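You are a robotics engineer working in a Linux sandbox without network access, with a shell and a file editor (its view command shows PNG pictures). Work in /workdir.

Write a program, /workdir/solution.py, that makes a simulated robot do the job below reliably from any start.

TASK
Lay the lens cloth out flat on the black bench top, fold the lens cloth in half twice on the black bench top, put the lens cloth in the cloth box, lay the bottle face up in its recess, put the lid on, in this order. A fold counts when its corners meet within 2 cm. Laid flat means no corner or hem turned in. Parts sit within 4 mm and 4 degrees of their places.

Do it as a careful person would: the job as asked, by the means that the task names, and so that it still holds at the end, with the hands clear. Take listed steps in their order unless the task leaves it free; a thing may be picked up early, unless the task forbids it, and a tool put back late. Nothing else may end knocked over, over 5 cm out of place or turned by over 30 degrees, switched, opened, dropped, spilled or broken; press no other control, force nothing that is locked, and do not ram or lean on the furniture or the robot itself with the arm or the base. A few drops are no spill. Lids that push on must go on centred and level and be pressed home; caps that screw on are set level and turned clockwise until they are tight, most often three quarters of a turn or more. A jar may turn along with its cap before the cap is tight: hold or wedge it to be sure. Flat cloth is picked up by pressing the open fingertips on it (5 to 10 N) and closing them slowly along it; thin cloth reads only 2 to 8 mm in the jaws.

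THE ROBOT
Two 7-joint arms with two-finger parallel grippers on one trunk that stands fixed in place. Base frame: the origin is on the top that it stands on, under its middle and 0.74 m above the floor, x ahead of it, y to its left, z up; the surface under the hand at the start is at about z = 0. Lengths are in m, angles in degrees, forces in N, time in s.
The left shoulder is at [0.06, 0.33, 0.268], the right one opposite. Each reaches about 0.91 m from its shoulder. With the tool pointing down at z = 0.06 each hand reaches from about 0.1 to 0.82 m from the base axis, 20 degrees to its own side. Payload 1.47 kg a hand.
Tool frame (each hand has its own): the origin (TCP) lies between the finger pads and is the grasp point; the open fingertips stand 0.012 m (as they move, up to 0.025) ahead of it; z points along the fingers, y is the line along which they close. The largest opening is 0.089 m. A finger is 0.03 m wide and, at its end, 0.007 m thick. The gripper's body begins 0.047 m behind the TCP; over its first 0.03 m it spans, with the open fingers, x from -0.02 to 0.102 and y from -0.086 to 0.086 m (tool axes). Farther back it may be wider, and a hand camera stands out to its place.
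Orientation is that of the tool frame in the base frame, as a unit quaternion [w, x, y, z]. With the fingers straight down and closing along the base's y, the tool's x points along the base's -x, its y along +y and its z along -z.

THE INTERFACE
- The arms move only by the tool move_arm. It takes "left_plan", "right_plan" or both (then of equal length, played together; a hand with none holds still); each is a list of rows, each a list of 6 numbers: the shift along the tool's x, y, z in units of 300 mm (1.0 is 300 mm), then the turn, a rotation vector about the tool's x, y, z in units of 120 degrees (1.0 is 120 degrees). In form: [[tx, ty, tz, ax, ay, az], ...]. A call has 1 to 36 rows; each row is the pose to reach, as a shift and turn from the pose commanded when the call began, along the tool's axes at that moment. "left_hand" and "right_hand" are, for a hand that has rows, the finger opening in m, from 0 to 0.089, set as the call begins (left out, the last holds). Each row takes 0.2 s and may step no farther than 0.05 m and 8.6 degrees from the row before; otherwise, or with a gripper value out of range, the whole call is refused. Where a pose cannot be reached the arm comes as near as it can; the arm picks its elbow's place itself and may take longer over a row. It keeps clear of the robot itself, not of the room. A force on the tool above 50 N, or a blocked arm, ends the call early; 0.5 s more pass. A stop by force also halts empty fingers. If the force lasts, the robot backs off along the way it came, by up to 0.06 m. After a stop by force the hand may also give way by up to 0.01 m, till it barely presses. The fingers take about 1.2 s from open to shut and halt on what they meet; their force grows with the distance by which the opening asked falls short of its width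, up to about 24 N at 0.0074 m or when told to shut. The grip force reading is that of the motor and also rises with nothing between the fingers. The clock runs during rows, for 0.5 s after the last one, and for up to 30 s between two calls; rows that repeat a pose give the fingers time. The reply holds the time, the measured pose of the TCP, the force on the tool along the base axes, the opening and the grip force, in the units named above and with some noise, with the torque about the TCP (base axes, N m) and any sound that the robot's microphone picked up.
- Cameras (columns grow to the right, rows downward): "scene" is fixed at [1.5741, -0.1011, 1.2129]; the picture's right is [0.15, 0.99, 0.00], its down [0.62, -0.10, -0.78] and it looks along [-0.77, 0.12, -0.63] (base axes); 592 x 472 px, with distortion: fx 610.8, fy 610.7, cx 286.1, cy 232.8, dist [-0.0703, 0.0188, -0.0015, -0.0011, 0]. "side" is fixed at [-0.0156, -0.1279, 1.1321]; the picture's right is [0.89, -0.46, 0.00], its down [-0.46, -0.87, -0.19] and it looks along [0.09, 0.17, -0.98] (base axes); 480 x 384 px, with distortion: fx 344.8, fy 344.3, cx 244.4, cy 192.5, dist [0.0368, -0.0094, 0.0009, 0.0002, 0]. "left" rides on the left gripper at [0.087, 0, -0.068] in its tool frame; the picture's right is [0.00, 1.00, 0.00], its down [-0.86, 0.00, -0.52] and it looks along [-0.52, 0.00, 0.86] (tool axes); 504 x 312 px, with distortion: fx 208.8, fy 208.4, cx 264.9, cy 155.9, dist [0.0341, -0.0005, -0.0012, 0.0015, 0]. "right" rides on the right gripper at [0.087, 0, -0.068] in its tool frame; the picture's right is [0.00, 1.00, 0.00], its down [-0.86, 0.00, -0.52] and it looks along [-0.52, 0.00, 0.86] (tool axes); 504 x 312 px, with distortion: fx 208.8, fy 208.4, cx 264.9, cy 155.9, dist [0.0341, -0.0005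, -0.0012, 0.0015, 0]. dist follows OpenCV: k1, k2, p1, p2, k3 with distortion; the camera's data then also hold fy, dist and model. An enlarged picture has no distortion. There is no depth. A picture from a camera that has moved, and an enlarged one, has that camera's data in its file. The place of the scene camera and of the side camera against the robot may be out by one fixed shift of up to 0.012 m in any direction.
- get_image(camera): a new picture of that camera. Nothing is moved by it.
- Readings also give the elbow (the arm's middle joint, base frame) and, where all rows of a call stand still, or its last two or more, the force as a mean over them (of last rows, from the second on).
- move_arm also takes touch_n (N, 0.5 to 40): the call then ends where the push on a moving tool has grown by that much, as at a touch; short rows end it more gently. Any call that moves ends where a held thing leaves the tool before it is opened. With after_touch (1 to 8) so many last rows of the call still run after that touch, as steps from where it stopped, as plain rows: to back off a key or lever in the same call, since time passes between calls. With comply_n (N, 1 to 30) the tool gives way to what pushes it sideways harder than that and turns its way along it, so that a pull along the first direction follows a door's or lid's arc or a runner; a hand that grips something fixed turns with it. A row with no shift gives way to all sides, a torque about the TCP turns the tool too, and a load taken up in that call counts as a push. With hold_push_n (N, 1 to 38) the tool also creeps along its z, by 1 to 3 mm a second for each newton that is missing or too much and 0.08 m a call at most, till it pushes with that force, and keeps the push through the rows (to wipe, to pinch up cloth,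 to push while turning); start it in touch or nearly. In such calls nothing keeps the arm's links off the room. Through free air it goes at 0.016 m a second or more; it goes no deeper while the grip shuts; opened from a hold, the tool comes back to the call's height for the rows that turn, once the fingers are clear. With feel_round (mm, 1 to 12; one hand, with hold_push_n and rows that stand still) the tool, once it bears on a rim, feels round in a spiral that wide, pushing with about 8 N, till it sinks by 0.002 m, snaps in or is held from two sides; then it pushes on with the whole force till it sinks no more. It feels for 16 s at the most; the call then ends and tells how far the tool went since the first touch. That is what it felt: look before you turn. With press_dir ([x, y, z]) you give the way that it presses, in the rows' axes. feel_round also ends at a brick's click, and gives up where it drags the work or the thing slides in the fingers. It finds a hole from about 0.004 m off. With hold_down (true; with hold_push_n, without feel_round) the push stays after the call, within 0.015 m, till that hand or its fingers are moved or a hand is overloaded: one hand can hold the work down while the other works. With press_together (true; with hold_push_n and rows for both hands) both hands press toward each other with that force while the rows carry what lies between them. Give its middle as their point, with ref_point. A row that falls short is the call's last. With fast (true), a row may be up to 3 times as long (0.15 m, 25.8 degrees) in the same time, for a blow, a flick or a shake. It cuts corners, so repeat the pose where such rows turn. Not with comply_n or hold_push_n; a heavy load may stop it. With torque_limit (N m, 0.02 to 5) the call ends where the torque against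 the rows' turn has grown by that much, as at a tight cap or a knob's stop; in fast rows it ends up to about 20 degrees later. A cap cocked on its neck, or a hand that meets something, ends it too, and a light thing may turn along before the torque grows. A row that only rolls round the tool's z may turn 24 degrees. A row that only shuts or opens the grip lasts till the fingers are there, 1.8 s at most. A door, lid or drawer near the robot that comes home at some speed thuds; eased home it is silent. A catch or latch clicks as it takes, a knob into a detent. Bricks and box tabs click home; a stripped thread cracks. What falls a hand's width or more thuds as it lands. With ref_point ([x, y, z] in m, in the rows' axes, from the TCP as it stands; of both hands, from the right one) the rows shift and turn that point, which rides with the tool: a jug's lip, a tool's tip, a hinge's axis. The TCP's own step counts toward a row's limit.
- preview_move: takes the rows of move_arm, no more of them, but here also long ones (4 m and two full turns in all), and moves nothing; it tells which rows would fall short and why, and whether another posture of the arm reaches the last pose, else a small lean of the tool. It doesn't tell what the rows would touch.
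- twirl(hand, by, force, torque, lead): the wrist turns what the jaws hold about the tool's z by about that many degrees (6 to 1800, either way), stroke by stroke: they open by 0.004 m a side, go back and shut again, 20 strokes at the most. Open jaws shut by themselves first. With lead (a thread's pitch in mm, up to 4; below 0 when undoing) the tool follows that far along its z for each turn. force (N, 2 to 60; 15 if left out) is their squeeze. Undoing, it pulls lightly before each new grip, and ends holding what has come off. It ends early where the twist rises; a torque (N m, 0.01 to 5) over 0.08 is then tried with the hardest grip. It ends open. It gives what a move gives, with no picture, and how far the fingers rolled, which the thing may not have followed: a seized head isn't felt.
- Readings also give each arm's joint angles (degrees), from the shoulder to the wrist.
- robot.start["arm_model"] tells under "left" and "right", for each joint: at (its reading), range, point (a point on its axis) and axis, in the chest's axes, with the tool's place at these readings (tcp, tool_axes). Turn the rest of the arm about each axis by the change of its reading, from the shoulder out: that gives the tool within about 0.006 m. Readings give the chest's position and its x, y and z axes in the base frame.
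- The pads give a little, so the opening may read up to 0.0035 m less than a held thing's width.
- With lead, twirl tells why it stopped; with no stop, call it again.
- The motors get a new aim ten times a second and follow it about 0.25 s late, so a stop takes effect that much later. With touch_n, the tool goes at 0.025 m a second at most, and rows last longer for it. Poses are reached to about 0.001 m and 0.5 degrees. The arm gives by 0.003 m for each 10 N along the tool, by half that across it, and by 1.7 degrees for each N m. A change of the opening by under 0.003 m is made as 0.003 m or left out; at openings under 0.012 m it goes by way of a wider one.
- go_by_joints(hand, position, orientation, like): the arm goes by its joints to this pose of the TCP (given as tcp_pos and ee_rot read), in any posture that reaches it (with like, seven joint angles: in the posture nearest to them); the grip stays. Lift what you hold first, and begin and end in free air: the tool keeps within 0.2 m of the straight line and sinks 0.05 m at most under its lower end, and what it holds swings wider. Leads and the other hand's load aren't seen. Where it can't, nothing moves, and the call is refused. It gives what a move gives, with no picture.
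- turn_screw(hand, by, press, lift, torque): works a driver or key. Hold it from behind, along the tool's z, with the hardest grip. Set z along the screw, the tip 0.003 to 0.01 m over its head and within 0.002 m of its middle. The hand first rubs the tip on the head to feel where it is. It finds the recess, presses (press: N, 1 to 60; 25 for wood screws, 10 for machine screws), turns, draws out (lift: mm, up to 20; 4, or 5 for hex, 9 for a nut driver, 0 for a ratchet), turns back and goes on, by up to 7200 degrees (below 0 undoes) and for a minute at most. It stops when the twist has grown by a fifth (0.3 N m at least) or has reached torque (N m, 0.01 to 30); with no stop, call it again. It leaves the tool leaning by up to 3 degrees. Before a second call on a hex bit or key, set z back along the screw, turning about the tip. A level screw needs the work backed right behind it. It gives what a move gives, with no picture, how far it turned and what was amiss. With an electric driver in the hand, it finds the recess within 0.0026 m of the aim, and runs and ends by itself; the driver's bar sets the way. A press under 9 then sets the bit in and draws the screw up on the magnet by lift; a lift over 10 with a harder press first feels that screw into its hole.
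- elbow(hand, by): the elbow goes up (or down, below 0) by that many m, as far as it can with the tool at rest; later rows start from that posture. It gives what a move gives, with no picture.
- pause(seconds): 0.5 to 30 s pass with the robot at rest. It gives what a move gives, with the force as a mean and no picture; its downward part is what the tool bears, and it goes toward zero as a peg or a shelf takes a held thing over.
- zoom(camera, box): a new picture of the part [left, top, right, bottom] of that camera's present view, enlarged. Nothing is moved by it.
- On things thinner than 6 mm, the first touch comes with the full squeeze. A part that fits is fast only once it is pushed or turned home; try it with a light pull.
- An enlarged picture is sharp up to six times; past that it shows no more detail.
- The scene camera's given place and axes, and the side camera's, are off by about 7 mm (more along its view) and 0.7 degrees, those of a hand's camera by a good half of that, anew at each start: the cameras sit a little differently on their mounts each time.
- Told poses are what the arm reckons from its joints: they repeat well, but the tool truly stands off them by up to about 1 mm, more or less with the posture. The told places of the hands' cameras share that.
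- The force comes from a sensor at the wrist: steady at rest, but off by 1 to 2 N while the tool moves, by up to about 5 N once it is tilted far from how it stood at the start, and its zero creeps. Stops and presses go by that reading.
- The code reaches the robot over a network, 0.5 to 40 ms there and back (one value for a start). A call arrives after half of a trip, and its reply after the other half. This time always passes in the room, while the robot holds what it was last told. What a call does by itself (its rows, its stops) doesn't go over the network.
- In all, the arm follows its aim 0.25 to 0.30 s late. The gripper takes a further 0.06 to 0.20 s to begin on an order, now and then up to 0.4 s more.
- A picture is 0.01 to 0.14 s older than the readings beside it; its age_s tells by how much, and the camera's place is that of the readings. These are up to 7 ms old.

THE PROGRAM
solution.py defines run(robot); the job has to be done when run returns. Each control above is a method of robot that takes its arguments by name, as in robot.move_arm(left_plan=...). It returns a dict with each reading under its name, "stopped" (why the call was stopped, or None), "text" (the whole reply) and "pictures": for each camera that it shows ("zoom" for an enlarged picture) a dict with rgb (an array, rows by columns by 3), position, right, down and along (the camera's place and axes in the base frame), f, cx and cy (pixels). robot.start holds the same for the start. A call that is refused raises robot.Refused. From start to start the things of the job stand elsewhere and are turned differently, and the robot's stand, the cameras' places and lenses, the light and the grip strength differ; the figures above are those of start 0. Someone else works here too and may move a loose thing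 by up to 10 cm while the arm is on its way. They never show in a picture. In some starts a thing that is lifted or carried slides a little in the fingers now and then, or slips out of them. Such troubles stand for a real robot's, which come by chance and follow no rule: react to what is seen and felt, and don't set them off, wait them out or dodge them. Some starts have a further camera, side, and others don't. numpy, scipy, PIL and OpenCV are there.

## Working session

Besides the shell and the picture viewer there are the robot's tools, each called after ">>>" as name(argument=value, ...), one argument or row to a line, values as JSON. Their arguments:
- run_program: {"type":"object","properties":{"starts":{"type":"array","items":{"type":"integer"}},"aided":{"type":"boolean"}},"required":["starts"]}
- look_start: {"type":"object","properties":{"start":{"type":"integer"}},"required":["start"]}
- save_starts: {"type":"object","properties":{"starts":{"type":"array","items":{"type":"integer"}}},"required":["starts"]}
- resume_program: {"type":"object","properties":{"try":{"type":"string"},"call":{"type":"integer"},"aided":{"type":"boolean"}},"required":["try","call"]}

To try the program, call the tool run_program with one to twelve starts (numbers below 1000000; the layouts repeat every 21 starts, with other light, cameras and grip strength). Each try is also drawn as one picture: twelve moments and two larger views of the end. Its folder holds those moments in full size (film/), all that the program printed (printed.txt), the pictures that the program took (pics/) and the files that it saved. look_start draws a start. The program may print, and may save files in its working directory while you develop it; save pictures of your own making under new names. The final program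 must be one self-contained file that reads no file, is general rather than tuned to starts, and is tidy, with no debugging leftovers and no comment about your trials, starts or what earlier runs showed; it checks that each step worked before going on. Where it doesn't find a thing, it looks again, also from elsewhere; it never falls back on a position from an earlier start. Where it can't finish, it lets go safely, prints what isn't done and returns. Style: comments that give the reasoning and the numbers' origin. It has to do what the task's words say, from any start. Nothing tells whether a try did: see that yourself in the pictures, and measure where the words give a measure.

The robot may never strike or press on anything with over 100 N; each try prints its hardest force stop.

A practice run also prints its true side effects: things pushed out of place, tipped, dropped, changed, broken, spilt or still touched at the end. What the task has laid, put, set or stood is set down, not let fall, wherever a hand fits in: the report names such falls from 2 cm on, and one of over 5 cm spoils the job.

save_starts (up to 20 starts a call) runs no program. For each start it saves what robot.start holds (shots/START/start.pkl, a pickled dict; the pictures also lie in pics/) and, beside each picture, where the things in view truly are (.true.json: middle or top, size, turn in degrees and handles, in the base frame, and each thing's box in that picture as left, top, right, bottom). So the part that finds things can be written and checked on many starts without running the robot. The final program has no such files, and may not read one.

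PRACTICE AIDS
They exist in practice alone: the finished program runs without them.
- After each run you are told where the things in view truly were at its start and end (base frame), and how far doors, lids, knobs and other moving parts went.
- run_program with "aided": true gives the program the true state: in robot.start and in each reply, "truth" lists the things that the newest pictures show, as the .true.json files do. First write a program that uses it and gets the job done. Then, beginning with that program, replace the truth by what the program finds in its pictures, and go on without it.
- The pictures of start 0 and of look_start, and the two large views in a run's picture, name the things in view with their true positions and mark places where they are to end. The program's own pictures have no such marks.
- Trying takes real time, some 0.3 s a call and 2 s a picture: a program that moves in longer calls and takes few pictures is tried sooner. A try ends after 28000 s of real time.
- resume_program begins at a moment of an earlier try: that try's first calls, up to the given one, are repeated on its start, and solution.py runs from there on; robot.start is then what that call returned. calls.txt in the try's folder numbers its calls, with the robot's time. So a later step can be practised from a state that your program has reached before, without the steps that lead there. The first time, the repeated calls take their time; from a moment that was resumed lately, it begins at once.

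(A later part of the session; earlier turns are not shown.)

```bash
cd /workdir && cat src/40_cloth.py src/50_rigid.py
```

```text
# -------------------------------------------------------------------- cloth
CLOTH = 0.315  # the length of a hem


class Outline:
    """The cloth's outline on the bench, anticlockwise, with a point for each millimetre.
    Folds inside it hardly show, so all judgements go by the outline alone."""

    def __init__(self, view, z=0.002):
        patches = view.patches(is_yellow, z, 0.0006)
        if not patches:
            raise Trouble("the cloth is not in view")
        self.area, edge, true = patches[0]
        self.eye = view.position
        ring = view.on_plane(edge, z)
        if cv2.contourArea(ring.astype(np.float32), True) < 0:
            ring, true = ring[::-1], true[::-1]
        ring = gaussian_filter1d(ring, 1, axis=0, mode="wrap")
        way = np.r_[0, np.cumsum(np.linalg.norm(np.roll(ring, -1, axis=0) - ring, axis=1))][:-1]
        marks = np.arange(0, way[-1], 0.001)
        self.points = np.c_[np.interp(marks, way, ring[:, 0]), np.interp(marks, way, ring[:, 1])]
        self.true = np.interp(marks, way, true) > 0.5
        self.middle = (self.points.min(axis=0) + self.points.max(axis=0)) / 2
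        self.share = self.area / CLOTH ** 2

    def bends(self, reach=25):
        """For each point the inner angle and its bisector, judged over so many mm to each side."""
        back, on = (np.roll(self.points, k, axis=0) - self.points for k in (reach, -reach))
        onward = np.degrees(np.arctan2(on[:, 1], on[:, 0]))
        angles = (np.degrees(np.arctan2(back[:, 1], back[:, 0])) - onward) % 360
        return angles, wrap(onward + angles / 2)

    def tip(self, index):
        angles, inward = self.bends()
        return Tip(self.points[index], inward[index], angles[index])

    def nearest(self, xy):
        return self.points[np.argmin(np.linalg.norm(self.points - xy, axis=1))]

    def farthest(self, direction, near):
        """The tip that reaches farthest that way within 4 cm of near; on a plain edge, the nearest point."""
        away = np.linalg.norm(self.points - near, axis=1)
        return self.tip(int(np.argmax(self.points @ towards(direction) - 0.25 * away - (away > 0.04) - ~self.true)))

    def tips(self, widest=135):
        """The outline's tips, in order."""
        angles = self.bends()[0]
        sharpest = minimum_filter1d(angles, 61, mode="wrap")
        return [self.tip(i) for i in np.flatnonzero((angles == sharpest) & (angles < widest) & self.true)]

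    def fit(self, length, width):
        """How well the outline fits a piece of about that size. Old creases shorten the cloth and skew it
        a little, so each of the four sides is fitted by itself, starting from the best rectangle."""
        middle, (a, b), yaw = cv2.minAreaRect(self.points.astype(np.float32))
        on_bench = self.true & (self.points[:, 0] < BENCH_FRONT - 0.004)
        if (~on_bench).sum() > 100:  # a part hangs over the edge
            middle = (self.points[:, 0].min() + width / 2, middle[1])
        edge = self.points[on_bench if on_bench.sum() > 100 else slice(None)][::3]
        frame = least_squares(lambda f: outside(edge, f, length, width), np.r_[middle, yaw + 90 * (a < b)],
                              loss="soft_l1", f_scale=0.003, x_scale=[.001, .001, .5]).x
        rectangle = corners_of(frame, length, width)

        def misses(corners):
            return np.max([(a - edge) @ left_of(unit(b - a)) for a, b in zip(corners, np.roll(corners, -1, axis=0))], axis=0)

        corners = least_squares(lambda x: np.r_[misses(x.reshape(4, 2)), 0.3 * (x - rectangle.ravel())], rectangle.ravel(),
                                loss="cauchy", f_scale=0.002, x_scale=0.001).x.reshape(4, 2)
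        sides = np.linalg.norm(corners - np.roll(corners, -1, axis=0), axis=1)
        return Fit(frame, corners, np.abs(misses(corners)).max(), np.array([dist(self.nearest(c), c) for c in corners]),
                   sides - [length, width, length, width])


Tip = namedtuple("Tip", "xy inward angle")
# stray: how far the outline leaves the sides; gaps: how far it stays from each corner; excess: by how much each side is too long
Fit = namedtuple("Fit", "frame corners stray gaps excess")


# ------------------------------------------------------------- rigid things
Grip = namedtuple("Grip", "take held put")  # the poses for closing, for the thing upright in the fingers, and for its goal


class Porter:
    """Finds and carries the box's lid and the bottle."""

    def __init__(self, arms, eyes):
        self.arms, self.eyes = arms, eyes
        self.things = arms.things

    def at_box(self, frame):
        return BOX in self.things and outside(frame[None, :2], self.things[BOX], *BOX.size[:2])[0] < 0.02

    def locate(self, thing, hand):
        """Measures where the thing now stands. If that hand does not find it, the other one searches."""
        guess = self.things.get(thing)
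        lift = thing.seat[2] if guess is not None and self.at_box(guess) else 0.0
        for searcher in (hand, other(hand)):
            self.arms.park(other(searcher))
            try:
                seen = self.eyes.find(searcher, thing, guess, lift)
                self.things[thing] = seen.frame
                return seen
            except Trouble as trouble:
                print(f"{searcher} hand: {trouble}")
        raise Trouble(f"the {thing.name} was not found")

    def accounts_for(self, view):
        """Whether all that is blue or green in the working area belongs to a thing at its known place.
        Left of the box lie other people's things."""
        low, high = (WALL_X + 0.01, self.things[BOX][1] - 0.95), (BENCH_FRONT - 0.01, self.things[BOX][1] + 0.22)
        for _, edge, _ in view.patches(is_blue, LID.top, 0.002) + view.patches(is_green, BOTTLE.top, 0.0006):
            away = np.min([outside(view.on_plane(edge, z), frame, *thing.size[:2])
                           for thing, frame in self.things.items() for z in (0, thing.size[2])], axis=0)
            inside = ((view.on_plane(edge, 0) > low) & (view.on_plane(edge, 0) < high)).all(axis=1)
            if inside.mean() > 0.6 and np.mean(inside & (away > 0.025)) > 0.15:
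                return False
        return True

    def grips(self, hand, thing, seen, goals, floor):
        """Ways to take the thing and put it down at a goal, either way round, the best first. The hand
        leans as little as will do, and about the line of closing, so that the pads stay flat on the thing;
        leaning away from the camera lets that see what is held. Only in a tight place does it close
        rolled or turned askew; the thing then falls into line with the pads as they meet it."""
        arm = self.arms.arm[hand]

        def roomy(q, margin=0.008):
            return self.arms.suits(hand, q, margin) and self.arms.suits(hand, raised(q, q[2] + 0.025), margin)

        def cost(grip):
            lean = grip.held[4:] @ towards(grip.held[3])
            return round(max(-lean, 3 * lean)), 2 * abs(grip.put[3] - grip.held[3]) + abs(grip.held[3] - arm.heading(grip.held))

        rough = thing is BOTTLE and floor == 0 and not self.at_box(seen.frame)
        liberties = product((0, 6, -6, 12, -12, 18, -18), (0, 18, -18, 35, -35)) if rough else [(0, 0)]
        for roll, askew in sorted(liberties, key=lambda degrees: 2.5 * abs(degrees[0]) + abs(degrees[1])):
            frame, holds = seen.frame + [0, 0, askew], []
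            for lean, turn in product(range(-42, 34, 3), thing.turns):
                yaw = arm.yaw_near(frame, frame[2] + turn)
                held = pose(frame[:2], 0, yaw, lean * towards(yaw))
                held[2] = touch_height(held, thing.thickness) + thing.tips_at + seen.lift
                take = held + np.r_[0, 0, 0, 0, roll * towards(yaw + 90)]
                holds += [(take, held)] * int(roomy(take))
            for goal in goals if rough and roll == askew == 0 else goals[:12]:
                grips = []
                for (take, held), flip in product(holds, (0, 180)):
                    put = raised(moved(held, frame, goal + [0, 0, flip]), held[2] - seen.lift + floor)
                    grips.append(Grip(take, held, np.r_[put[:3], arm.yaw_near(put, put[3]), put[4:]]))
                # the elbow drifts on the way to the box, which takes a further 8 mm of room
                free = (grip for grip in sorted(grips, key=cost) if roomy(grip.put, 0.016 if floor else 0.008))
                yield from islice(free, 1 if roll or askew else 8)

    def holds(self, hand, thing):
        return self.arms.rehearsing or abs(self.arms.opening(hand) - thing.thickness) < 0.004

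    def pick_up(self, hand, thing, q, spare):
        """Closes the fingers on the thing, coming down with that much to spare between them."""
        arms = self.arms
        arms.hop(hand, arms.arm[hand].eased(raised(q, max(0.12, q[2] + 0.05))))
        arms.move({hand: raised(q, q[2] + 0.045)}, grip=thing.thickness + spare, rest=4)
        if arms.move({hand: [raised(q, q[2] + 0.025), q]}, touch_n=6):
            raise Trouble(f"the fingers met something above the {thing.name}")
        arms.grip([hand], 0.0)
        if not self.holds(hand, thing):
            raise Slip(f"the {thing.name} is not in the fingers")

    def swing(self, hand, thing, goal):
        """Takes the held thing to the goal pose, at that pose's height. Beside the arm's column it goes
        round that, and it is turned mostly where it is the farthest from it."""
        arm = self.arms.arm[hand]
        pivot = np.r_[arm.shoulder[:2], 0]

        def to_front(q):
            excess = arm.heading(q) - np.clip(arm.heading(q), -45, 45)
            return [moved(q, pivot, pivot - [0, 0, turn]) for turn in np.linspace(0, excess, 1 + int(abs(excess) / 10 + 0.99))]

        out, back = to_front(raised(self.arms.at(hand), goal[2])), to_front(goal)[::-1]
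        first, last = out[-1], back[0]
        turn = arm.yaw_near(last, last[3]) - first[3]
        across = []
        for t in np.linspace(0, 1, 3 + int(abs(turn) / 12))[1:-1]:
            share = t ** 2 if arm.radius(last) > arm.radius(first) else 1 - (1 - t) ** 2
            across.append(moved(first, np.r_[first[:2], 0], np.r_[first[:2] + t * (last - first)[:2], turn * share]))
        for leg in (out, across + back) if len(out) > 1 else (out + across + back,):
            self.arms.move({hand: leg}, step=0.03, exact=thing is LID)
            self.arms.elbow_up(hand)
        if not self.holds(hand, thing):
            raise Slip(f"the {thing.name} has slipped")

    def lower(self, hand, q):
        """Lowers the held thing until it stands. Returns how far above q that is."""
        self.arms.move({hand: raised(q, q[2] + 0.02)}, exact=True, step=0.02)
        self.arms.move({hand: raised(q, q[2] - 0.006)}, exact=True, touch_n=5)
        return self.arms.at(hand)[2] - q[2]

    def seat(self, hand, thing, q):
        """Lowers the thing into its seat, which has some 3 mm of play. If it comes to stand high,
        on a rim, the hand tries 4 mm to each side, and stays where it got the lowest."""
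        heights = {}
        for along, across in sorted(product((0, 0.004, -0.004), repeat=2), key=lambda step: np.hypot(*step)):
            offset = tuple(along * towards(q[3]) + across * towards(q[3] + 90))
            heights[offset] = self.lower(hand, shifted(q, offset))
            print("high", round(heights[offset], 4))
            if heights[offset] < thing.seated_within:
                return
            self.arms.rise([hand], q[2] + 0.02, exact=True)
        self.lower(hand, shifted(q, min(heights, key=heights.get)))

    def release(self, hand, thing, spare):
        self.arms.grip([hand], thing.thickness + spare)
        self.arms.move({hand: raised(self.arms.at(hand), self.arms.at(hand)[2] + 0.02)})
        self.arms.rise([hand], 0.135)

    def _transfer(self, hand, thing, grip, from_box, to_box):
        arms = self.arms
        upright = touch_height(grip.held, thing.thickness) + thing.tips_at  # the TCP's height with the thing on the bench
        height = max(upright + (BOX.top + 0.01 if from_box or to_box else 0.045), grip.held[2] + 0.015)
        self.pick_up(hand, thing, grip.take, thing.spare_in_box if from_box else 0.03)
        self.swing(hand, thing, raised(grip.put, height))
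        if to_box:
            self.seat(hand, thing, grip.put)
        else:
            self.lower(hand, grip.put)
        if to_box and thing is LID:
            arms.grip([hand], 0.0, rest=4, hold_push_n=15, press_dir=list(arms.frame(hand)[1].inv().apply([0, 0, -1])))
        self.release(hand, thing, thing.spare_in_box if to_box else 0.012)

    def carry(self, hand, thing, seen, goals):
        """Takes the thing to the first of the goals for which all moves are free. Returns whether there was one."""
        arms = self.arms
        arms.park(other(hand))
        from_box, to_box = self.at_box(seen.frame), self.at_box(goals[0])
        seen = seen._replace(lift=seen.lift if from_box or seen.lift > 0.004 else 0.0)
        with arms.working_on(thing, *[BOX] * int(from_box or to_box)) as frames:
            for grip in islice(self.grips(hand, thing, seen, goals, thing.seat[2] * to_box), 150):
                if arms.can(self._transfer, hand, thing, grip, from_box, to_box):
                    try:
                        self._transfer(hand, thing, grip, from_box, to_box)
                    finally:
                        frames[thing] = np.r_[arms.at(hand)[:2], seen.frame[2] + arms.at(hand)[3] - grip.held[3]]
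                        self._empty(hand, thing)
                    return True
        return False

    def _empty(self, hand, thing):
        """After a mishap: sets down what the hand still holds, right where it is, and clears the hand away."""
        arms = self.arms
        if arms.now[hand + "_grip_force"] > 5:
            if self.holds(hand, thing):
                arms.move({hand: raised(arms.at(hand), TIPS_DOWN)}, touch_n=5)
            self.release(hand, thing, thing.spare_in_box)
        arms.rise([hand], 0.135)

    def shift(self, thing, goals, will_do):
        """Puts the thing on the bench at one of the goals, unless the place where it stands will do."""
        for _ in range(5):
            try:
                seen = self.locate(thing, self._nearer_hand(thing))
                if seen.lift < 0.004 and will_do(seen.frame):
                    return
                hand = self._nearer_hand(thing)
                if not any(self.carry(h, thing, seen, goals) for h in (hand, other(hand))):
                    break
            except Trouble as trouble:
                print(f"moving the {thing.name}: {trouble}")
        raise Trouble(f"the {thing.name} could not be moved")

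    def _nearer_hand(self, thing):
        return "left" if self.things[thing][1] > 0 or self.at_box(self.things[thing]) else "right"

    def install(self, thing, middle):
        """Puts the thing on its seat at the box. Only the left hand reaches that from every start, so the
        thing first goes to the middle of the bench; there it also gets its turn."""
        along, turn, floor = thing.seat
        for _ in range(6):
            try:
                spots = self._free_spots(thing, np.r_[middle, self.things[BOX][2] + turn])
                self.shift(thing, spots, lambda frame: any(dist(frame[:2], spot[:2]) < 0.02 and abs(wrap(frame[2] - spot[2], 180)) < 10
                                                           for spot in spots))
                box = self.locate(BOX, "left").frame
                goal = np.r_[box[:2] + along * towards(box[2]), box[2] + turn]
                if not self.carry("left", thing, self.locate(thing, "left"), [goal]):
                    raise Trouble("the way to the box is not free")
                seen = self.locate(thing, "left")
                print("seated", seen.frame - goal, seen.lift - floor)
                if seen.lift - floor < thing.seated_within and dist(seen.frame[:2], goal[:2]) < 0.012:
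                    return
                print(f"the {thing.name} is not in its seat")
            except Trouble as trouble:
                print(f"placing the {thing.name}: {trouble}")
        raise Trouble(f"the {thing.name} would not go into its seat")

    def _free_spots(self, thing, wanted):
        spots = [wanted + [x, y, 0] for y in (0, -0.04, 0.04, -0.1, 0.1) for x in (0, -0.04)]
        return [spot for spot in spots if all(apart(spot, thing.size, frame, t.size) > 0.03
                                              for t, frame in self.things.items() if t is not thing)] or [wanted]
```

```bash
cd /workdir && sed -n 1,290p src/60_job.py
```

```text
# ---------------------------------------------------------------------- job
EMPTY = 0.001      # shut jaws read less than this only with nothing between them

OUT = 0.07         # the cloth is laid down so far ahead of its place, and then drawn back over the bench's edge

# How far inside a tip the fingers close, and from what opening. A small bite gets a single
# layer most often, a larger one holds more surely.
BITES = ((0.016, 0.04), (0.022, 0.05), (0.025, 0.07), (0.035, 0.06))


class Job:
    def __init__(self, robot):
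        self.arms = Arms(robot)
        self.eyes = Eyes(self.arms)
        self.porter = Porter(self.arms, self.eyes)
        self.things = self.arms.things
        self.place = None
        self.surprises = 0
        self.last_spread = None

    # ------------------------------------------------------------ getting ready
    def survey(self):
        arms, eyes = self.arms, self.eyes
        for hand, thing in (("left", BOX), ("right", LID)):
            self.park()
            self.things[thing] = eyes.calibrate(hand, thing, eyes.find(hand, thing).frame)
        self.porter.locate(BOTTLE, "right")

    @property
    def lane(self):
        """The y along which the folded cloth lies: there both hands can clamp it at the bench's edge."""
        return min(-0.06, self.place[1] + 0.02)

    def make_room(self):
        """Chooses the place for the flat cloth, and moves the bottle and the lid out of its way."""
        # That place is at the bench's front edge, clear of the box, and as nearly between the
        # shoulders as that allows, because both hands must work close to them.
        box_edge = corners_of(self.things[BOX], *BOX.size[:2])[:, 1].min()
        self.place = np.array([BENCH_FRONT - CLOTH / 2 - 0.01, min(0.0, box_edge - CLOTH / 2 - 0.04)])
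        left, right = self.place[1] + CLOTH / 2 + 0.07, min(self.place[1] - CLOTH / 2 - 0.07, self.lane - 0.17)
        zone = (np.array([self.place[0] + 0.02, (left + right) / 2, 0]), (CLOTH + 0.11, left - right))
        lid_aside = np.array([0.385, right - LID.width / 2 - 0.01, 0])
        lid_goes = apart(self.things[LID], LID.size, *zone) < -0.005
        taken = [zone] + [(lid_aside, np.add(LID.size, 0.02))] * int(lid_goes)

        def clear(frame, gap=0.0):
            return all(apart(frame, BOTTLE.size, *area) > gap for area in taken)

        bottle = self.things[BOTTLE]
        if not clear(bottle):
            # The room that is left lies round the right column; the bench ends 0.955 right of the box.
            arm = self.arms.arm["right"]
            spots = [np.r_[arm.shoulder[:2] + radius * towards(heading), heading + askew] for radius in (0.16, 0.19, 0.22)
                     for heading in range(-90, 91, 10) for askew in (0, bottle[2] - arm.heading(bottle))]
            spots = [spot for spot in spots if spot[1] > self.things[BOX][1] - 0.88 and clear(spot, 0.01)
                     and apart(spot, BOTTLE.size, self.things[LID], LID.size) > 0.01]
            self.porter.shift(BOTTLE, sorted(spots, key=lambda spot: dist(spot[:2], bottle[:2])), clear)
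        if lid_goes:
            self.porter.shift(LID, [lid_aside], lambda frame: apart(frame, LID.size, *zone) > -0.005)

    def take_stock(self):
        """Someone has moved something: measures all things anew, and clears the cloth's place again."""
        self.surprises += 1
        for hand, thing in (("right", LID), ("right", BOTTLE), ("left", BOX)):
            self.porter.locate(thing, hand)
        self.make_room()

    # ------------------------------------------------------------ handling cloth
    def holds(self, *hands):
        return self.arms.rehearsing or all(EMPTY < self.arms.opening(h) < 0.012 for h in hands)

    def see_cloth(self, xy=None, height=0.44):
        """The outline of the whole cloth, seen from above."""
        looks = [("right", self.place if xy is None else xy)] + [(h, np.array(place)) for h in HANDS for place in SEARCH[h][:2]]
        for hand, place in looks:
            try:
                for _ in range(4):
                    self.arms.park(other(hand))
                    view = self.eyes.look(hand, place, height, 0.26, 0)
                    if self.surprises < 2 and not self.porter.accounts_for(view):
                        self.take_stock()
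                        continue
                    outline = Outline(view)
                    if outline.true.mean() > 0.97 or dist(outline.middle, place) < 0.03:
                        return outline
                    place = outline.middle
            except Trouble as trouble:
                print(f"looking for the cloth: {trouble}")
        raise Trouble("the cloth is not to be seen")

    def _closing_yaw(self, hand, xy, inward):
        """Closing along inward, with the cloth towards the other hand's side if the wrist allows."""
        yaw = inward + 90 * SIDE[hand]
        return yaw if abs(wrap(yaw - self.arms.arm[hand].heading(xy))) < 125 else yaw + 180

    def pinch(self, spots, opening):
        """Presses the open fingertips on the cloth ({hand: (xy, yaw)}), closes them slowly, and lifts
        a little. Returns whether all hands hold."""
        arms = self.arms
        poses = {h: arms.grasp_pose(h, xy, yaw) for h, (xy, yaw) in spots.items()}
        hands = list(poses)
        arms.move({h: [raised(q, 0.09), raised(q, 0.04)] for h, q in poses.items()}, grip=opening)
        arms.move({h: raised(q, 0.02) for h, q in poses.items()}, exact=True, touch_n=4)
        arms.grip(hands, opening, rest=2, hold_push_n=8)
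        for narrower in (0.03, 0.014, 0.0):
            self._squeeze(hands, narrower, hold_push_n=8)
        # A finger that drags on the bare bench spends part of the squeeze; a second try gets it all.
        weak = [h for h in hands if arms.now[h + "_grip_force"] < 12 and self.holds(h)]
        if weak:
            self._squeeze(weak, 0.009)
            self._squeeze(weak, 0.0)
        try:
            arms.rise(hands, 0.05)
        except Slip:
            return False
        return self.holds(*hands)

    def _squeeze(self, hands, opening, **options):
        try:
            self.arms.grip(hands, opening, **options)
        except Slip:  # cloth that bunches up between the fingers is taken for a loss
            self.arms.grip(hands, opening, **options)

    def take(self, hand, tip, bites=BITES):
        """Pinches the cloth at that tip. Returns the tip as it was last seen."""
        for bite, opening in bites:
            yaw = self._closing_yaw(hand, tip.xy, tip.inward)
            view = self.eyes.look(hand, tip.xy, 0.21, 0.09, yaw)
            if not self.arms.rehearsing:
                closer = Outline(view).farthest(tip.inward + 180, tip.xy)
                if dist(closer.xy, tip.xy) > 0.041:
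                    raise Trouble("the cloth has moved")
                tip = closer if abs(wrap(closer.inward - tip.inward)) < 25 else closer._replace(inward=tip.inward)
            xy = tip.xy + bite * towards(tip.inward)
            if self.pinch({hand: (xy, self._closing_yaw(hand, xy, tip.inward))}, opening):
                return tip
            self.let_go(hand)
        raise Trouble("the cloth could not be pinched")

    def let_go(self, *hands):
        self.arms.grip(hands, 0.04)
        self.arms.rise(hands, 0.12, fast=True)

    def wipe_off(self, ways):
        """Lets go and strokes the pinched fold out, each hand along its bearing."""
        arms = self.arms
        arms.grip(list(ways), 0.03)
        strokes = {}
        for h in ways:
            stroke = [arms.arm[h].eased(shifted(arms.at(h), t * towards(ways[h]))) for t in np.linspace(0, 0.035, 4)]
            strokes[h] = [raised(q, touch_height(q, 0.03) + 0.003) for q in stroke]
        arms.move(strokes)
        arms.rise(list(ways), 0.12, fast=True)

    def stretch(self, pair, first, last):
        """Parts the hands (pair(half span) gives their poses) until the cloth pulls, which it does all at
        once. Returns half the span at which it was last slack."""
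        arms = self.arms
        forces = []
        for half in np.arange(first, last, 0.005):
            poses = pair(half)
            arms.move(poses, rest=2)
            if arms.rehearsing:
                continue
            between = unit(poses["left"][:3] - poses["right"][:3])
            forces.append(np.subtract(arms.now["right_mean force"], arms.now["left_mean force"]) @ between / 2)
            if forces[-1] - forces[0] > 0.9:
                break
        if not self.holds(*HANDS):
            raise Slip("the cloth has slipped")
        return half - 0.005

    # ------------------------------------------------------------ laying it flat
    def pinchable(self, hand, xy):
        """Whether that hand can get its fingers down there, clear of the other things."""
        if xy[0] > BENCH_FRONT or self.arms.arm[other(hand)].radius(xy) < 0.17:
            return False
        if any(outside(xy[None], frame, *thing.size[:2])[0] < 0.03 for thing, frame in self.things.items()):
            return False
        return 0.17 < self.arms.arm[hand].radius(xy) < 0.70 and np.hypot(*xy) > 0.14

    def fetch(self, outline):
        """If the cloth lies in its compartment of the box, the left hand lifts it out. Returns whether it did."""
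        arms, box = self.arms, self.things[BOX]
        spots = [box[:2] + (COMPARTMENT + along) * towards(box[2]) + across * towards(box[2] + 90)
                 for along, across in product((0, -0.05, 0.05), repeat=2)]
        depths = [cv2.pointPolygonTest(outline.points.astype(np.float32), tuple(spot), True) for spot in spots]
        if max(depths) < 0.01:
            return False
        spot = spots[np.argmax(np.minimum(depths, 0.03))]
        arms.park("right")
        arms.hop("left", pose(spot, 0.14, box[2]))
        with arms.working_on(BOX):
            if not self.pinch({"left": (spot, box[2])}, 0.04):
                self.let_go("left")
                raise Slip("the cloth could not be pinched")
            arms.rise(["left"], 0.38, step=0.02)
        return True

    def first_hold(self, outline, preferred):
        """Takes the cloth by its most outstanding tip. Returns the hand that has it."""
        if self.fetch(outline):
            return "left"
        choices = [(dist(tip.xy, outline.middle) - 0.001 * tip.angle - 0.1 * abs(self.arms.arm[h].radius(tip.xy) - 0.4)
                    + 0.05 * (h == preferred), h, tip)
                   for tip in outline.tips(170) for h in HANDS if self.pinchable(h, tip.xy + 0.02 * towards(tip.inward))]
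        for _, hand, tip in sorted(choices, key=lambda choice: -choice[0]):
            try:
                self.arms.park(other(hand))
                self.take(hand, tip)
                return hand
            except Trouble as trouble:
                print(f"taking the cloth: {trouble}")
                self.recover()
        raise Trouble("no tip of the cloth is in reach")

    def drape(self, hand):
        """Lets the cloth hang from the hand and trails it down on the bench, so that what hung lowest,
        which is a corner, becomes its tail."""
        arms, y, side = self.arms, self.place[1], SIDE[hand]
        way = [pose((0.37, y + side * out), z) for out, z in ((-0.14, 0.47), (0.08, 0.32), (0.24, 0.17), (0.34, 0.095))]
        here = arms.at(hand)
        arms.move({hand: [raised(here, max(here[2], 0.12)), raised(way[0], max(here[2], 0.25))]})
        arms.move({hand: way[0]}, step=0.016, rest=3)  # slowly, or it leaves the bench swinging
        arms.move({hand: way[1:]})
        if not self.holds(hand):
            raise Slip("the cloth has slipped")

    def unfurl(self, outline):
        """From any state to one with a free hem. One hand gets a corner, the other a point on a hem near
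        the opposite corner. The cloth hangs folded along the line between them; as that misses the
        diagonal, the larger part juts out with two neighbouring corners when it is laid down.
        Returns where the first hand's corner lies."""
        arms = self.arms
        keeper = "right" if self.place[1] > -0.04 else "left"  # it will end the farther from its column
        hand = self.first_hold(outline, other(keeper))
        for trails in range(6):
            self.drape(hand)
            outline = Outline(self.eyes.look(other(hand), np.array([0.36, self.place[1] - SIDE[hand] * 0.03]), 0.38, 0.25, 0))
            tail = int(np.argmax(np.linalg.norm(outline.points - arms.at(hand)[:2], axis=1)))
            axis = outline.points[tail] - arms.at(hand)[:2]
            length = np.linalg.norm(axis)
            print("trail", hand, round(length, 3))
            # only from a corner does the cloth trail much longer than a hem
            if hand == keeper and length > (0.35 if trails < 2 else 0.27):
                break
            self.let_go(hand)
            arms.park(hand)
            hand = other(hand)
            # A short trail is still bundled up. With both fingers well on it, the pinch gets its top layer only.
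            self.take(hand, outline.tip(tail), BITES if length > 0.2 else BITES[::-1])
        else:
            raise Trouble("the cloth stays bundled up")
        beside = (tail + np.r_[-80:-55, 55:80]) % len(outline.points)
        sideways = np.abs((outline.points[beside] - outline.points[tail]) @ left_of(unit(axis)))
        self.take(other(hand), outline.tip(beside[np.argmax(sideways)]), bites=BITES[1:])
        apex = 35 * SIDE[hand]
        middle = self.place - [0.055, 0.03 * (hand == "left")]

        def pair(half, ahead=0.22, z=0.32):
            return {h: pose(middle + ahead * towards(apex) + half * towards(apex + 90 * SIDE[h]), z, apex) for h in HANDS}

        arms.move({h: [raised(arms.at(h), 0.14), pair(0.13)[h]] for h in HANDS})
        half = self.stretch(pair, 0.13, 0.21)
        print("diagonal", round(2 * half, 3))
        arms.move({h: [pair(half, ahead, z)[h] for ahead, z in ((0.25, 0.29), (0.19, 0.24), (0.02, 0.07), (0, 0.04))] for h in HANDS})
        self.let_go(*HANDS)
        return arms.at(hand)[:2]

    def hems(self, tips, flaws, nearly_flat):
        """The hems to lift the cloth by, the best first, each as ({hand: corner}, (way, quarter turns)). The cloth keeps the
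        same face up, or the pinched corners would be left turned over: so it is laid towards the robot
        (way -1) or away from it (way 1) as it lies beyond the hem or before it. The corners that end at
        the front pass over the bench's edge, which cures most flaws."""
        choices = []
        for (i, left), (k, right) in permutations(enumerate(tips), 2):
            ahead = wrap(bearing(left.xy - right.xy) - 90)
            corners = {"left": left, "right": right}
            if not (0.25 - 0.03 * nearly_flat < dist(left.xy, right.xy) < 0.335 and abs(ahead) < 115
                    and all(self.pinchable(h, tip.xy + 0.02 * towards(tip.inward)) for h, tip in corners.items())):
                continue
            cramped = sum(max(0, 0.2 - self.arms.arm[h].radius(tip.xy)) for h, tip in corners.items())
            held = flaws[i] + flaws[k]
            free = sum(flaws) - held
            for way, left_over in {1: 0.2 * held + 0.7 * free, -1: 8 + held + 0.1 * free}.items():
                askew = [abs(wrap(tip.inward - ahead + SIDE[h] * (90 + 45 * way))) for h, tip in corners.items()]
                if max(askew) < 34:
                    kind = way, round(ahead / 90)
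                    cost = (left_over if nearly_flat else held) + 0.3 * sum(askew) + 0.03 * abs(ahead) + 200 * cramped
                    choices.append((cost + 25 * (kind == self.last_spread), corners, kind))  # what has just failed comes late
```

```bash
cd /workdir && sed -n 290,530p src/60_job.py
```

```text
                    choices.append((cost + 25 * (kind == self.last_spread), corners, kind))  # what has just failed comes late
        return [choice[1:] for choice in sorted(choices, key=lambda choice: choice[0])]

    def spread(self, corners, way):
        """Lifts the cloth by two corners so that it hangs open, and lays it down."""
        arms = self.arms
        yaws = {}
        self.park()
        for hand in sorted(HANDS, key=lambda h: corners[h].xy[0]):
            inward = self.take(hand, corners[hand]).inward
            yaws[hand] = arms.at(hand)[3] + wrap(-SIDE[hand] * (90 + 45 * way) - inward)
        x, y = self.place

        def pair(half, ahead=0.05, z=0.345):
            # close to the shoulders the wrists lean forward, side by side
            lean = np.clip((0.06 - ahead) * 700 * z, 0, 42)
            return {h: pose((x + ahead, y + half * SIDE[h]), z, yaws[h], (lean, 0)) for h in HANDS}

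        def go(*stops, **options):
            arms.move({h: [pair(half, *stop)[h] for stop in stops] for h in HANDS}, **options)

        # the hem swings round its middle, so that the hands keep their distance
        askew = wrap(bearing(arms.at("left")[:2] - arms.at("right")[:2]) - 90)
        halfway = {h: (raised(arms.at(h), 0.09) + pair(0.12, 0.04, 0.2)[h]) / 2 for h in HANDS}
        middle = (halfway["left"][:2] + halfway["right"][:2]) / 2
        arms.move({h: [raised(arms.at(h), 0.09), np.r_[middle + 0.13 * towards(askew / 2 + 90 * SIDE[h]), halfway[h][2:]],
                       pair(0.12, 0.04, 0.2)[h], pair(0.115)[h]] for h in HANDS})
        half = self.stretch(pair, 0.115, 0.155)
        if way == 1:
            # The lower hem touches down at the square's other side. From there the hands come down at
            # 45 degrees, so the cloth is laid without sliding; then they draw it taut and let its corners drop.
            go((-0.175, 0.335), step=0.025, rest=4)
            go((-0.15, 0.305), (0.10, 0.05), (0.125, 0.036), (0.125 + OUT, 0.03), step=0.035)
            return self.let_go(*HANDS)
        # The cloth is let down before the bench and drawn up over its edge.
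        go((0.215, 0.345), step=0.025, rest=3)
        go((0.215, 0.13), (0.15, 0.07), (-0.02, 0.045), (OUT - 0.125, 0.032), step=0.03)
        outward = {h: 135 * SIDE[h] for h in HANDS}
        if arms.can(self.wipe_off, outward):
            self.wipe_off(outward)
        else:
            self.let_go(*HANDS)

    def press(self, hand, q, opening, force):
        """Sets the fingertips on the cloth at q and presses. The last millimetres go slowly, as the bench is hard."""
        arms, z = self.arms, touch_height(q, opening)
        if dist(arms.at(hand)[:2], q[:2]) > 0.05:
            arms.hop(hand, arms.arm[hand].eased(raised(q, 0.12)))
        if arms.at(hand)[2] > z + 0.02:
            arms.move({hand: [raised(q, 0.06), raised(q, z + 0.02)]}, grip=opening, rest=3)
            arms.move({hand: raised(q, z + 0.005)}, exact=True, touch_n=2)
        arms.move({hand: raised(q, z - 0.005)}, exact=True, step=0.0015, touch_n=2)
        arms.grip([hand], opening, rest=1, hold_push_n=force)

    def slide(self, hand, q, opening, by):
        """Draws the cloth over the bench, under fingertips that press on it at q."""
        self.press(hand, q, opening, 4)
        self.arms.move({hand: shifted(self.arms.at(hand), by)}, step=0.008, exact=True, hold_push_n=4)
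        self.arms.rise([hand], 0.12)

    def upright(self, hand, xy, inward):
        """A pose at xy in which the flat ends of both fingers bear on the cloth, one behind the other along inward."""
        q = self.arms.grasp_pose(hand, xy, self._closing_yaw(hand, xy, inward))
        if np.hypot(*q[4:]) > 5:
            raise Trouble("a leaning hand would rumple the corner")
        return q

    def tease(self, hand, tip, by):
        """Flattens a ridge behind a corner: the edge of the shut fingers pins the tip and draws it out by that much."""
        outward = towards(tip.inward + 180)
        self.slide(hand, self.upright(hand, tip.xy + 0.002 * outward, tip.inward), 0.0, by * outward)

    def knead(self, hand, corner, inward):
        """Flattens a tip that curls up. The cloth keeps a sharp crease until it is creased the other way: so the
        outer finger strokes the tip down and pins it, and the fingers raise a ridge behind it and smooth that out."""
        arms = self.arms
        q = self.upright(hand, corner + 0.026 * towards(inward), inward)
        hover = raised(q, touch_height(q, 0.04) + 0.005)
        behind = shifted(hover, 0.06 * towards(inward))  # clear of a tip that has flipped right over
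        arms.hop(hand, raised(behind, 0.12))
        arms.move({hand: [raised(behind, 0.045), behind]}, grip=0.04, rest=1)
        arms.move({hand: hover}, exact=True, step=0.012)
        self.press(hand, q, 0.04, 5)
        for opening in (0.012, 0.046):
            self._squeeze([hand], opening, hold_push_n=5)
        arms.rise([hand], 0.12)

    def withdraw(self, hand):
        """Opens the hand where it is, draws it back along its fingers and parks it."""
        arms = self.arms
        if arms.opening(hand) < 0.02:
            arms.grip([hand], 0.03)
        if arms.at(hand)[2] < 0.09:
            back = arms.at(hand) + np.r_[arms.frame(hand)[1].apply([0, 0, -0.045]), 0, 0, 0]
            arms.move({hand: [back, raised(back, 0.12)]}, step=0.02)
        arms.park(hand)

    def recover(self):
        """Clears the hands away. Cloth that hangs from them stays with one hand, which lays it on the bench."""
        bearers = [h for h in HANDS if self.holds(h) and self.arms.at(h)[2] > 0.07][:1]
        steps = [(self.withdraw, h) for h in HANDS if h not in bearers]
        steps += [(step, h) for h in bearers for step in (self.drape, self.withdraw)]
        for step, hand in steps + [(self.withdraw, h) for h in HANDS]:  # one hand may have been in the other's way
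            try:
                step(hand)
            except Trouble as trouble:
                print(f"clearing the {hand} hand: {trouble}")

    def park(self):
        try:
            self.arms.park("right", "left")
        except Trouble:
            self.arms.park("left", "right")

    def by_either_hand(self, hands, action, *args):
        """Does the action with the first of these hands that is free to. Returns whether one was."""
        for hand in hands:
            self.arms.park(other(hand))
            if self.arms.can(action, hand, *args):
                try:
                    action(hand, *args)
                    return True
                except Barred:
                    self.withdraw(hand)
        return False

    def inspect(self, outline, corner, inward):
        """The true tip at that corner of the outline, and its height. From over the cloth's middle a raised tip
        seems farther out than it is; a close view from another side shows by how much."""
        yaw = self._closing_yaw("right", corner, inward)
        try:
            outlines = outline, Outline(self.eyes.look("right", corner, 0.21, 0.08, yaw, yaw + 180))
        except Barred:
            outlines = outline, outline
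        tips = [o.farthest(inward + 180, corner).xy for o in outlines]
        slants = [(tip - o.eye[:2]) / o.eye[2] for tip, o in zip(tips, outlines)]
        base = slants[0] - slants[1]
        height = max(0, (tips[0] - tips[1]) @ base / max(base @ base, 0.1))
        return Tip(tips[1] - height * slants[1], inward, 90), height

    def tend(self, outline, fit, tries):
        """Looks closely at each corner, and mends the first that needs it and has not been tried thrice. Returns
        None if it has touched one, else the corners' flaws (1 is as much as a fold can bear)."""
        flaws = []
        for corner in fit.corners:
            inward, which = bearing(fit.frame[:2] - corner), tuple(corner > fit.frame[:2])
            self.arms.park("left")
            tip, height = self.inspect(outline, corner, inward)
            short = (tip.xy - corner) @ towards(inward)
            print("corner", corner, round(short * 1000), round(height * 1000))
            flaws.append(max(short / 0.011, height / 0.012))
            if flaws[-1] > 0.82 and tries[which] < 3:
                tries[which] += 1
                curled = height > 0.0098 or short > 0.02
                mend = (self.knead, corner, inward) if curled else (self.tease, tip, short - 0.001)
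                if self.by_either_hand(HANDS[::-1], *mend):
                    return None
        return np.array(flaws)

    def draw(self, outline, by):
        """Draws the cloth that far over the bench, by the side that goes ahead, so that it stays flat.
        Returns whether a hand was free to."""
        offsets = outline.points - outline.middle
        in_line = np.abs(offsets @ left_of(unit(by))) < 0.04
        lead = outline.middle + ((offsets[in_line] @ unit(by)).max() - 0.05) * unit(by)
        by = by + 0.008 * unit(by)  # what the cloth lags behind the fingers

        def pull(hand):
            end = self.arms.grasp_pose(hand, lead + by, bearing(by) + 180)
            self.slide(hand, shifted(end, -by), 0.07, by)

        return self.by_either_hand(HANDS[::1 if lead[1] < 0 else -1], pull)

    def bring_in(self, outline, fit, tries):
        """Draws the cloth back from the bench's edge or, if it lies open, to its place. Returns whether it did."""
        by = self.place - fit.frame[:2]
        if outline.points[:, 0].max() > BENCH_FRONT - 0.002:
            near = outline.points[np.abs(outline.points[:, 1] - outline.middle[1]) < 0.04, 0].min()
            back = np.clip(near - self.place[0] + CLOTH / 2, 0.012, 0.12)
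            by = np.array([-back, np.clip(self.place[1] - outline.middle[1], -back / 3, back / 3)])
        elif outline.share < 0.88 or np.hypot(*by) < 0.025 + 0.015 * tries["draw"]:
            return False
        tries["draw"] += 1
        return tries["draw"] <= 4 and self.draw(outline, by)

    def lay_anew(self, outline, fit, flaws, sure):
        """Spreads the cloth by its most promising hem. sure: where a true corner is known to lie, or None.
        Returns whether there was a hem."""
        nearly_flat = outline.share > 0.88
        if nearly_flat:
            tips = [Tip(outline.nearest(corner), bearing(fit.frame[:2] - corner), 90) for corner in fit.corners]
            flaws = 20 * np.clip(flaws - 0.7, 0, 2)
        else:
            tips = [tip for tip in outline.tips(130) if tip.angle > 30]
            flaws = [0 if sure is not None and dist(tip.xy, sure) < 0.05 else abs(tip.angle - 90) + 10 for tip in tips]
        self.park()
        for corners, kind in self.hems(tips, flaws, nearly_flat):
            if self.arms.can(self.spread, corners, kind[0]):
                print("way", *kind)
                self.last_spread = kind
                self.spread(corners, kind[0])
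                return True
        return False

    def flatten(self):
        """Works until the cloth lies flat. Returns its frame."""
        sure, share_before, spreads, tries = None, 0.4, 0, Counter()
        for _ in range(90):
            try:
                outline = self.see_cloth()
                fit = outline.fit(CLOTH, CLOTH)
                print(f"share {outline.share:.2f} stray {fit.stray:.3f} {(fit.gaps*1000).round()} {(fit.excess*1000).round()}")
                if self.bring_in(outline, fit, tries):
                    continue
                # A corner that is turned in by as little as 2 cm leaves a gap of 14 mm.
                flaws = fit.gaps / 0.011
                if fit.gaps.max() < 0.03 and max(fit.stray, *np.abs(fit.excess)) < 0.022:
                    flaws = self.tend(outline, fit, tries)
                    if flaws is None:
                        continue
                    # Each handling leaves creases of its own, so the demand eases a little with time.
                    if max(*flaws, fit.stray / 0.009, *np.abs(fit.excess) / 0.013) < min(1 + 0.04 * spreads, 1.3):
                        return fit.frame
                # Spreading goes on as long as it opens the cloth further, but not for ever.
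                spreads += 1
                promising = sure is not None or (outline.share > min(0.75, share_before + 0.05) and spreads % 9 > 0)
                known, sure, share_before, tries = sure, None, outline.share, Counter()
                if not (promising and self.lay_anew(outline, fit, flaws, known)):
                    sure, self.last_spread = self.unfurl(outline), None
            except Trouble as trouble:
                print(f"laying the cloth flat: {trouble}")
                self.recover()
        raise Trouble("the cloth would not lie flat")
```

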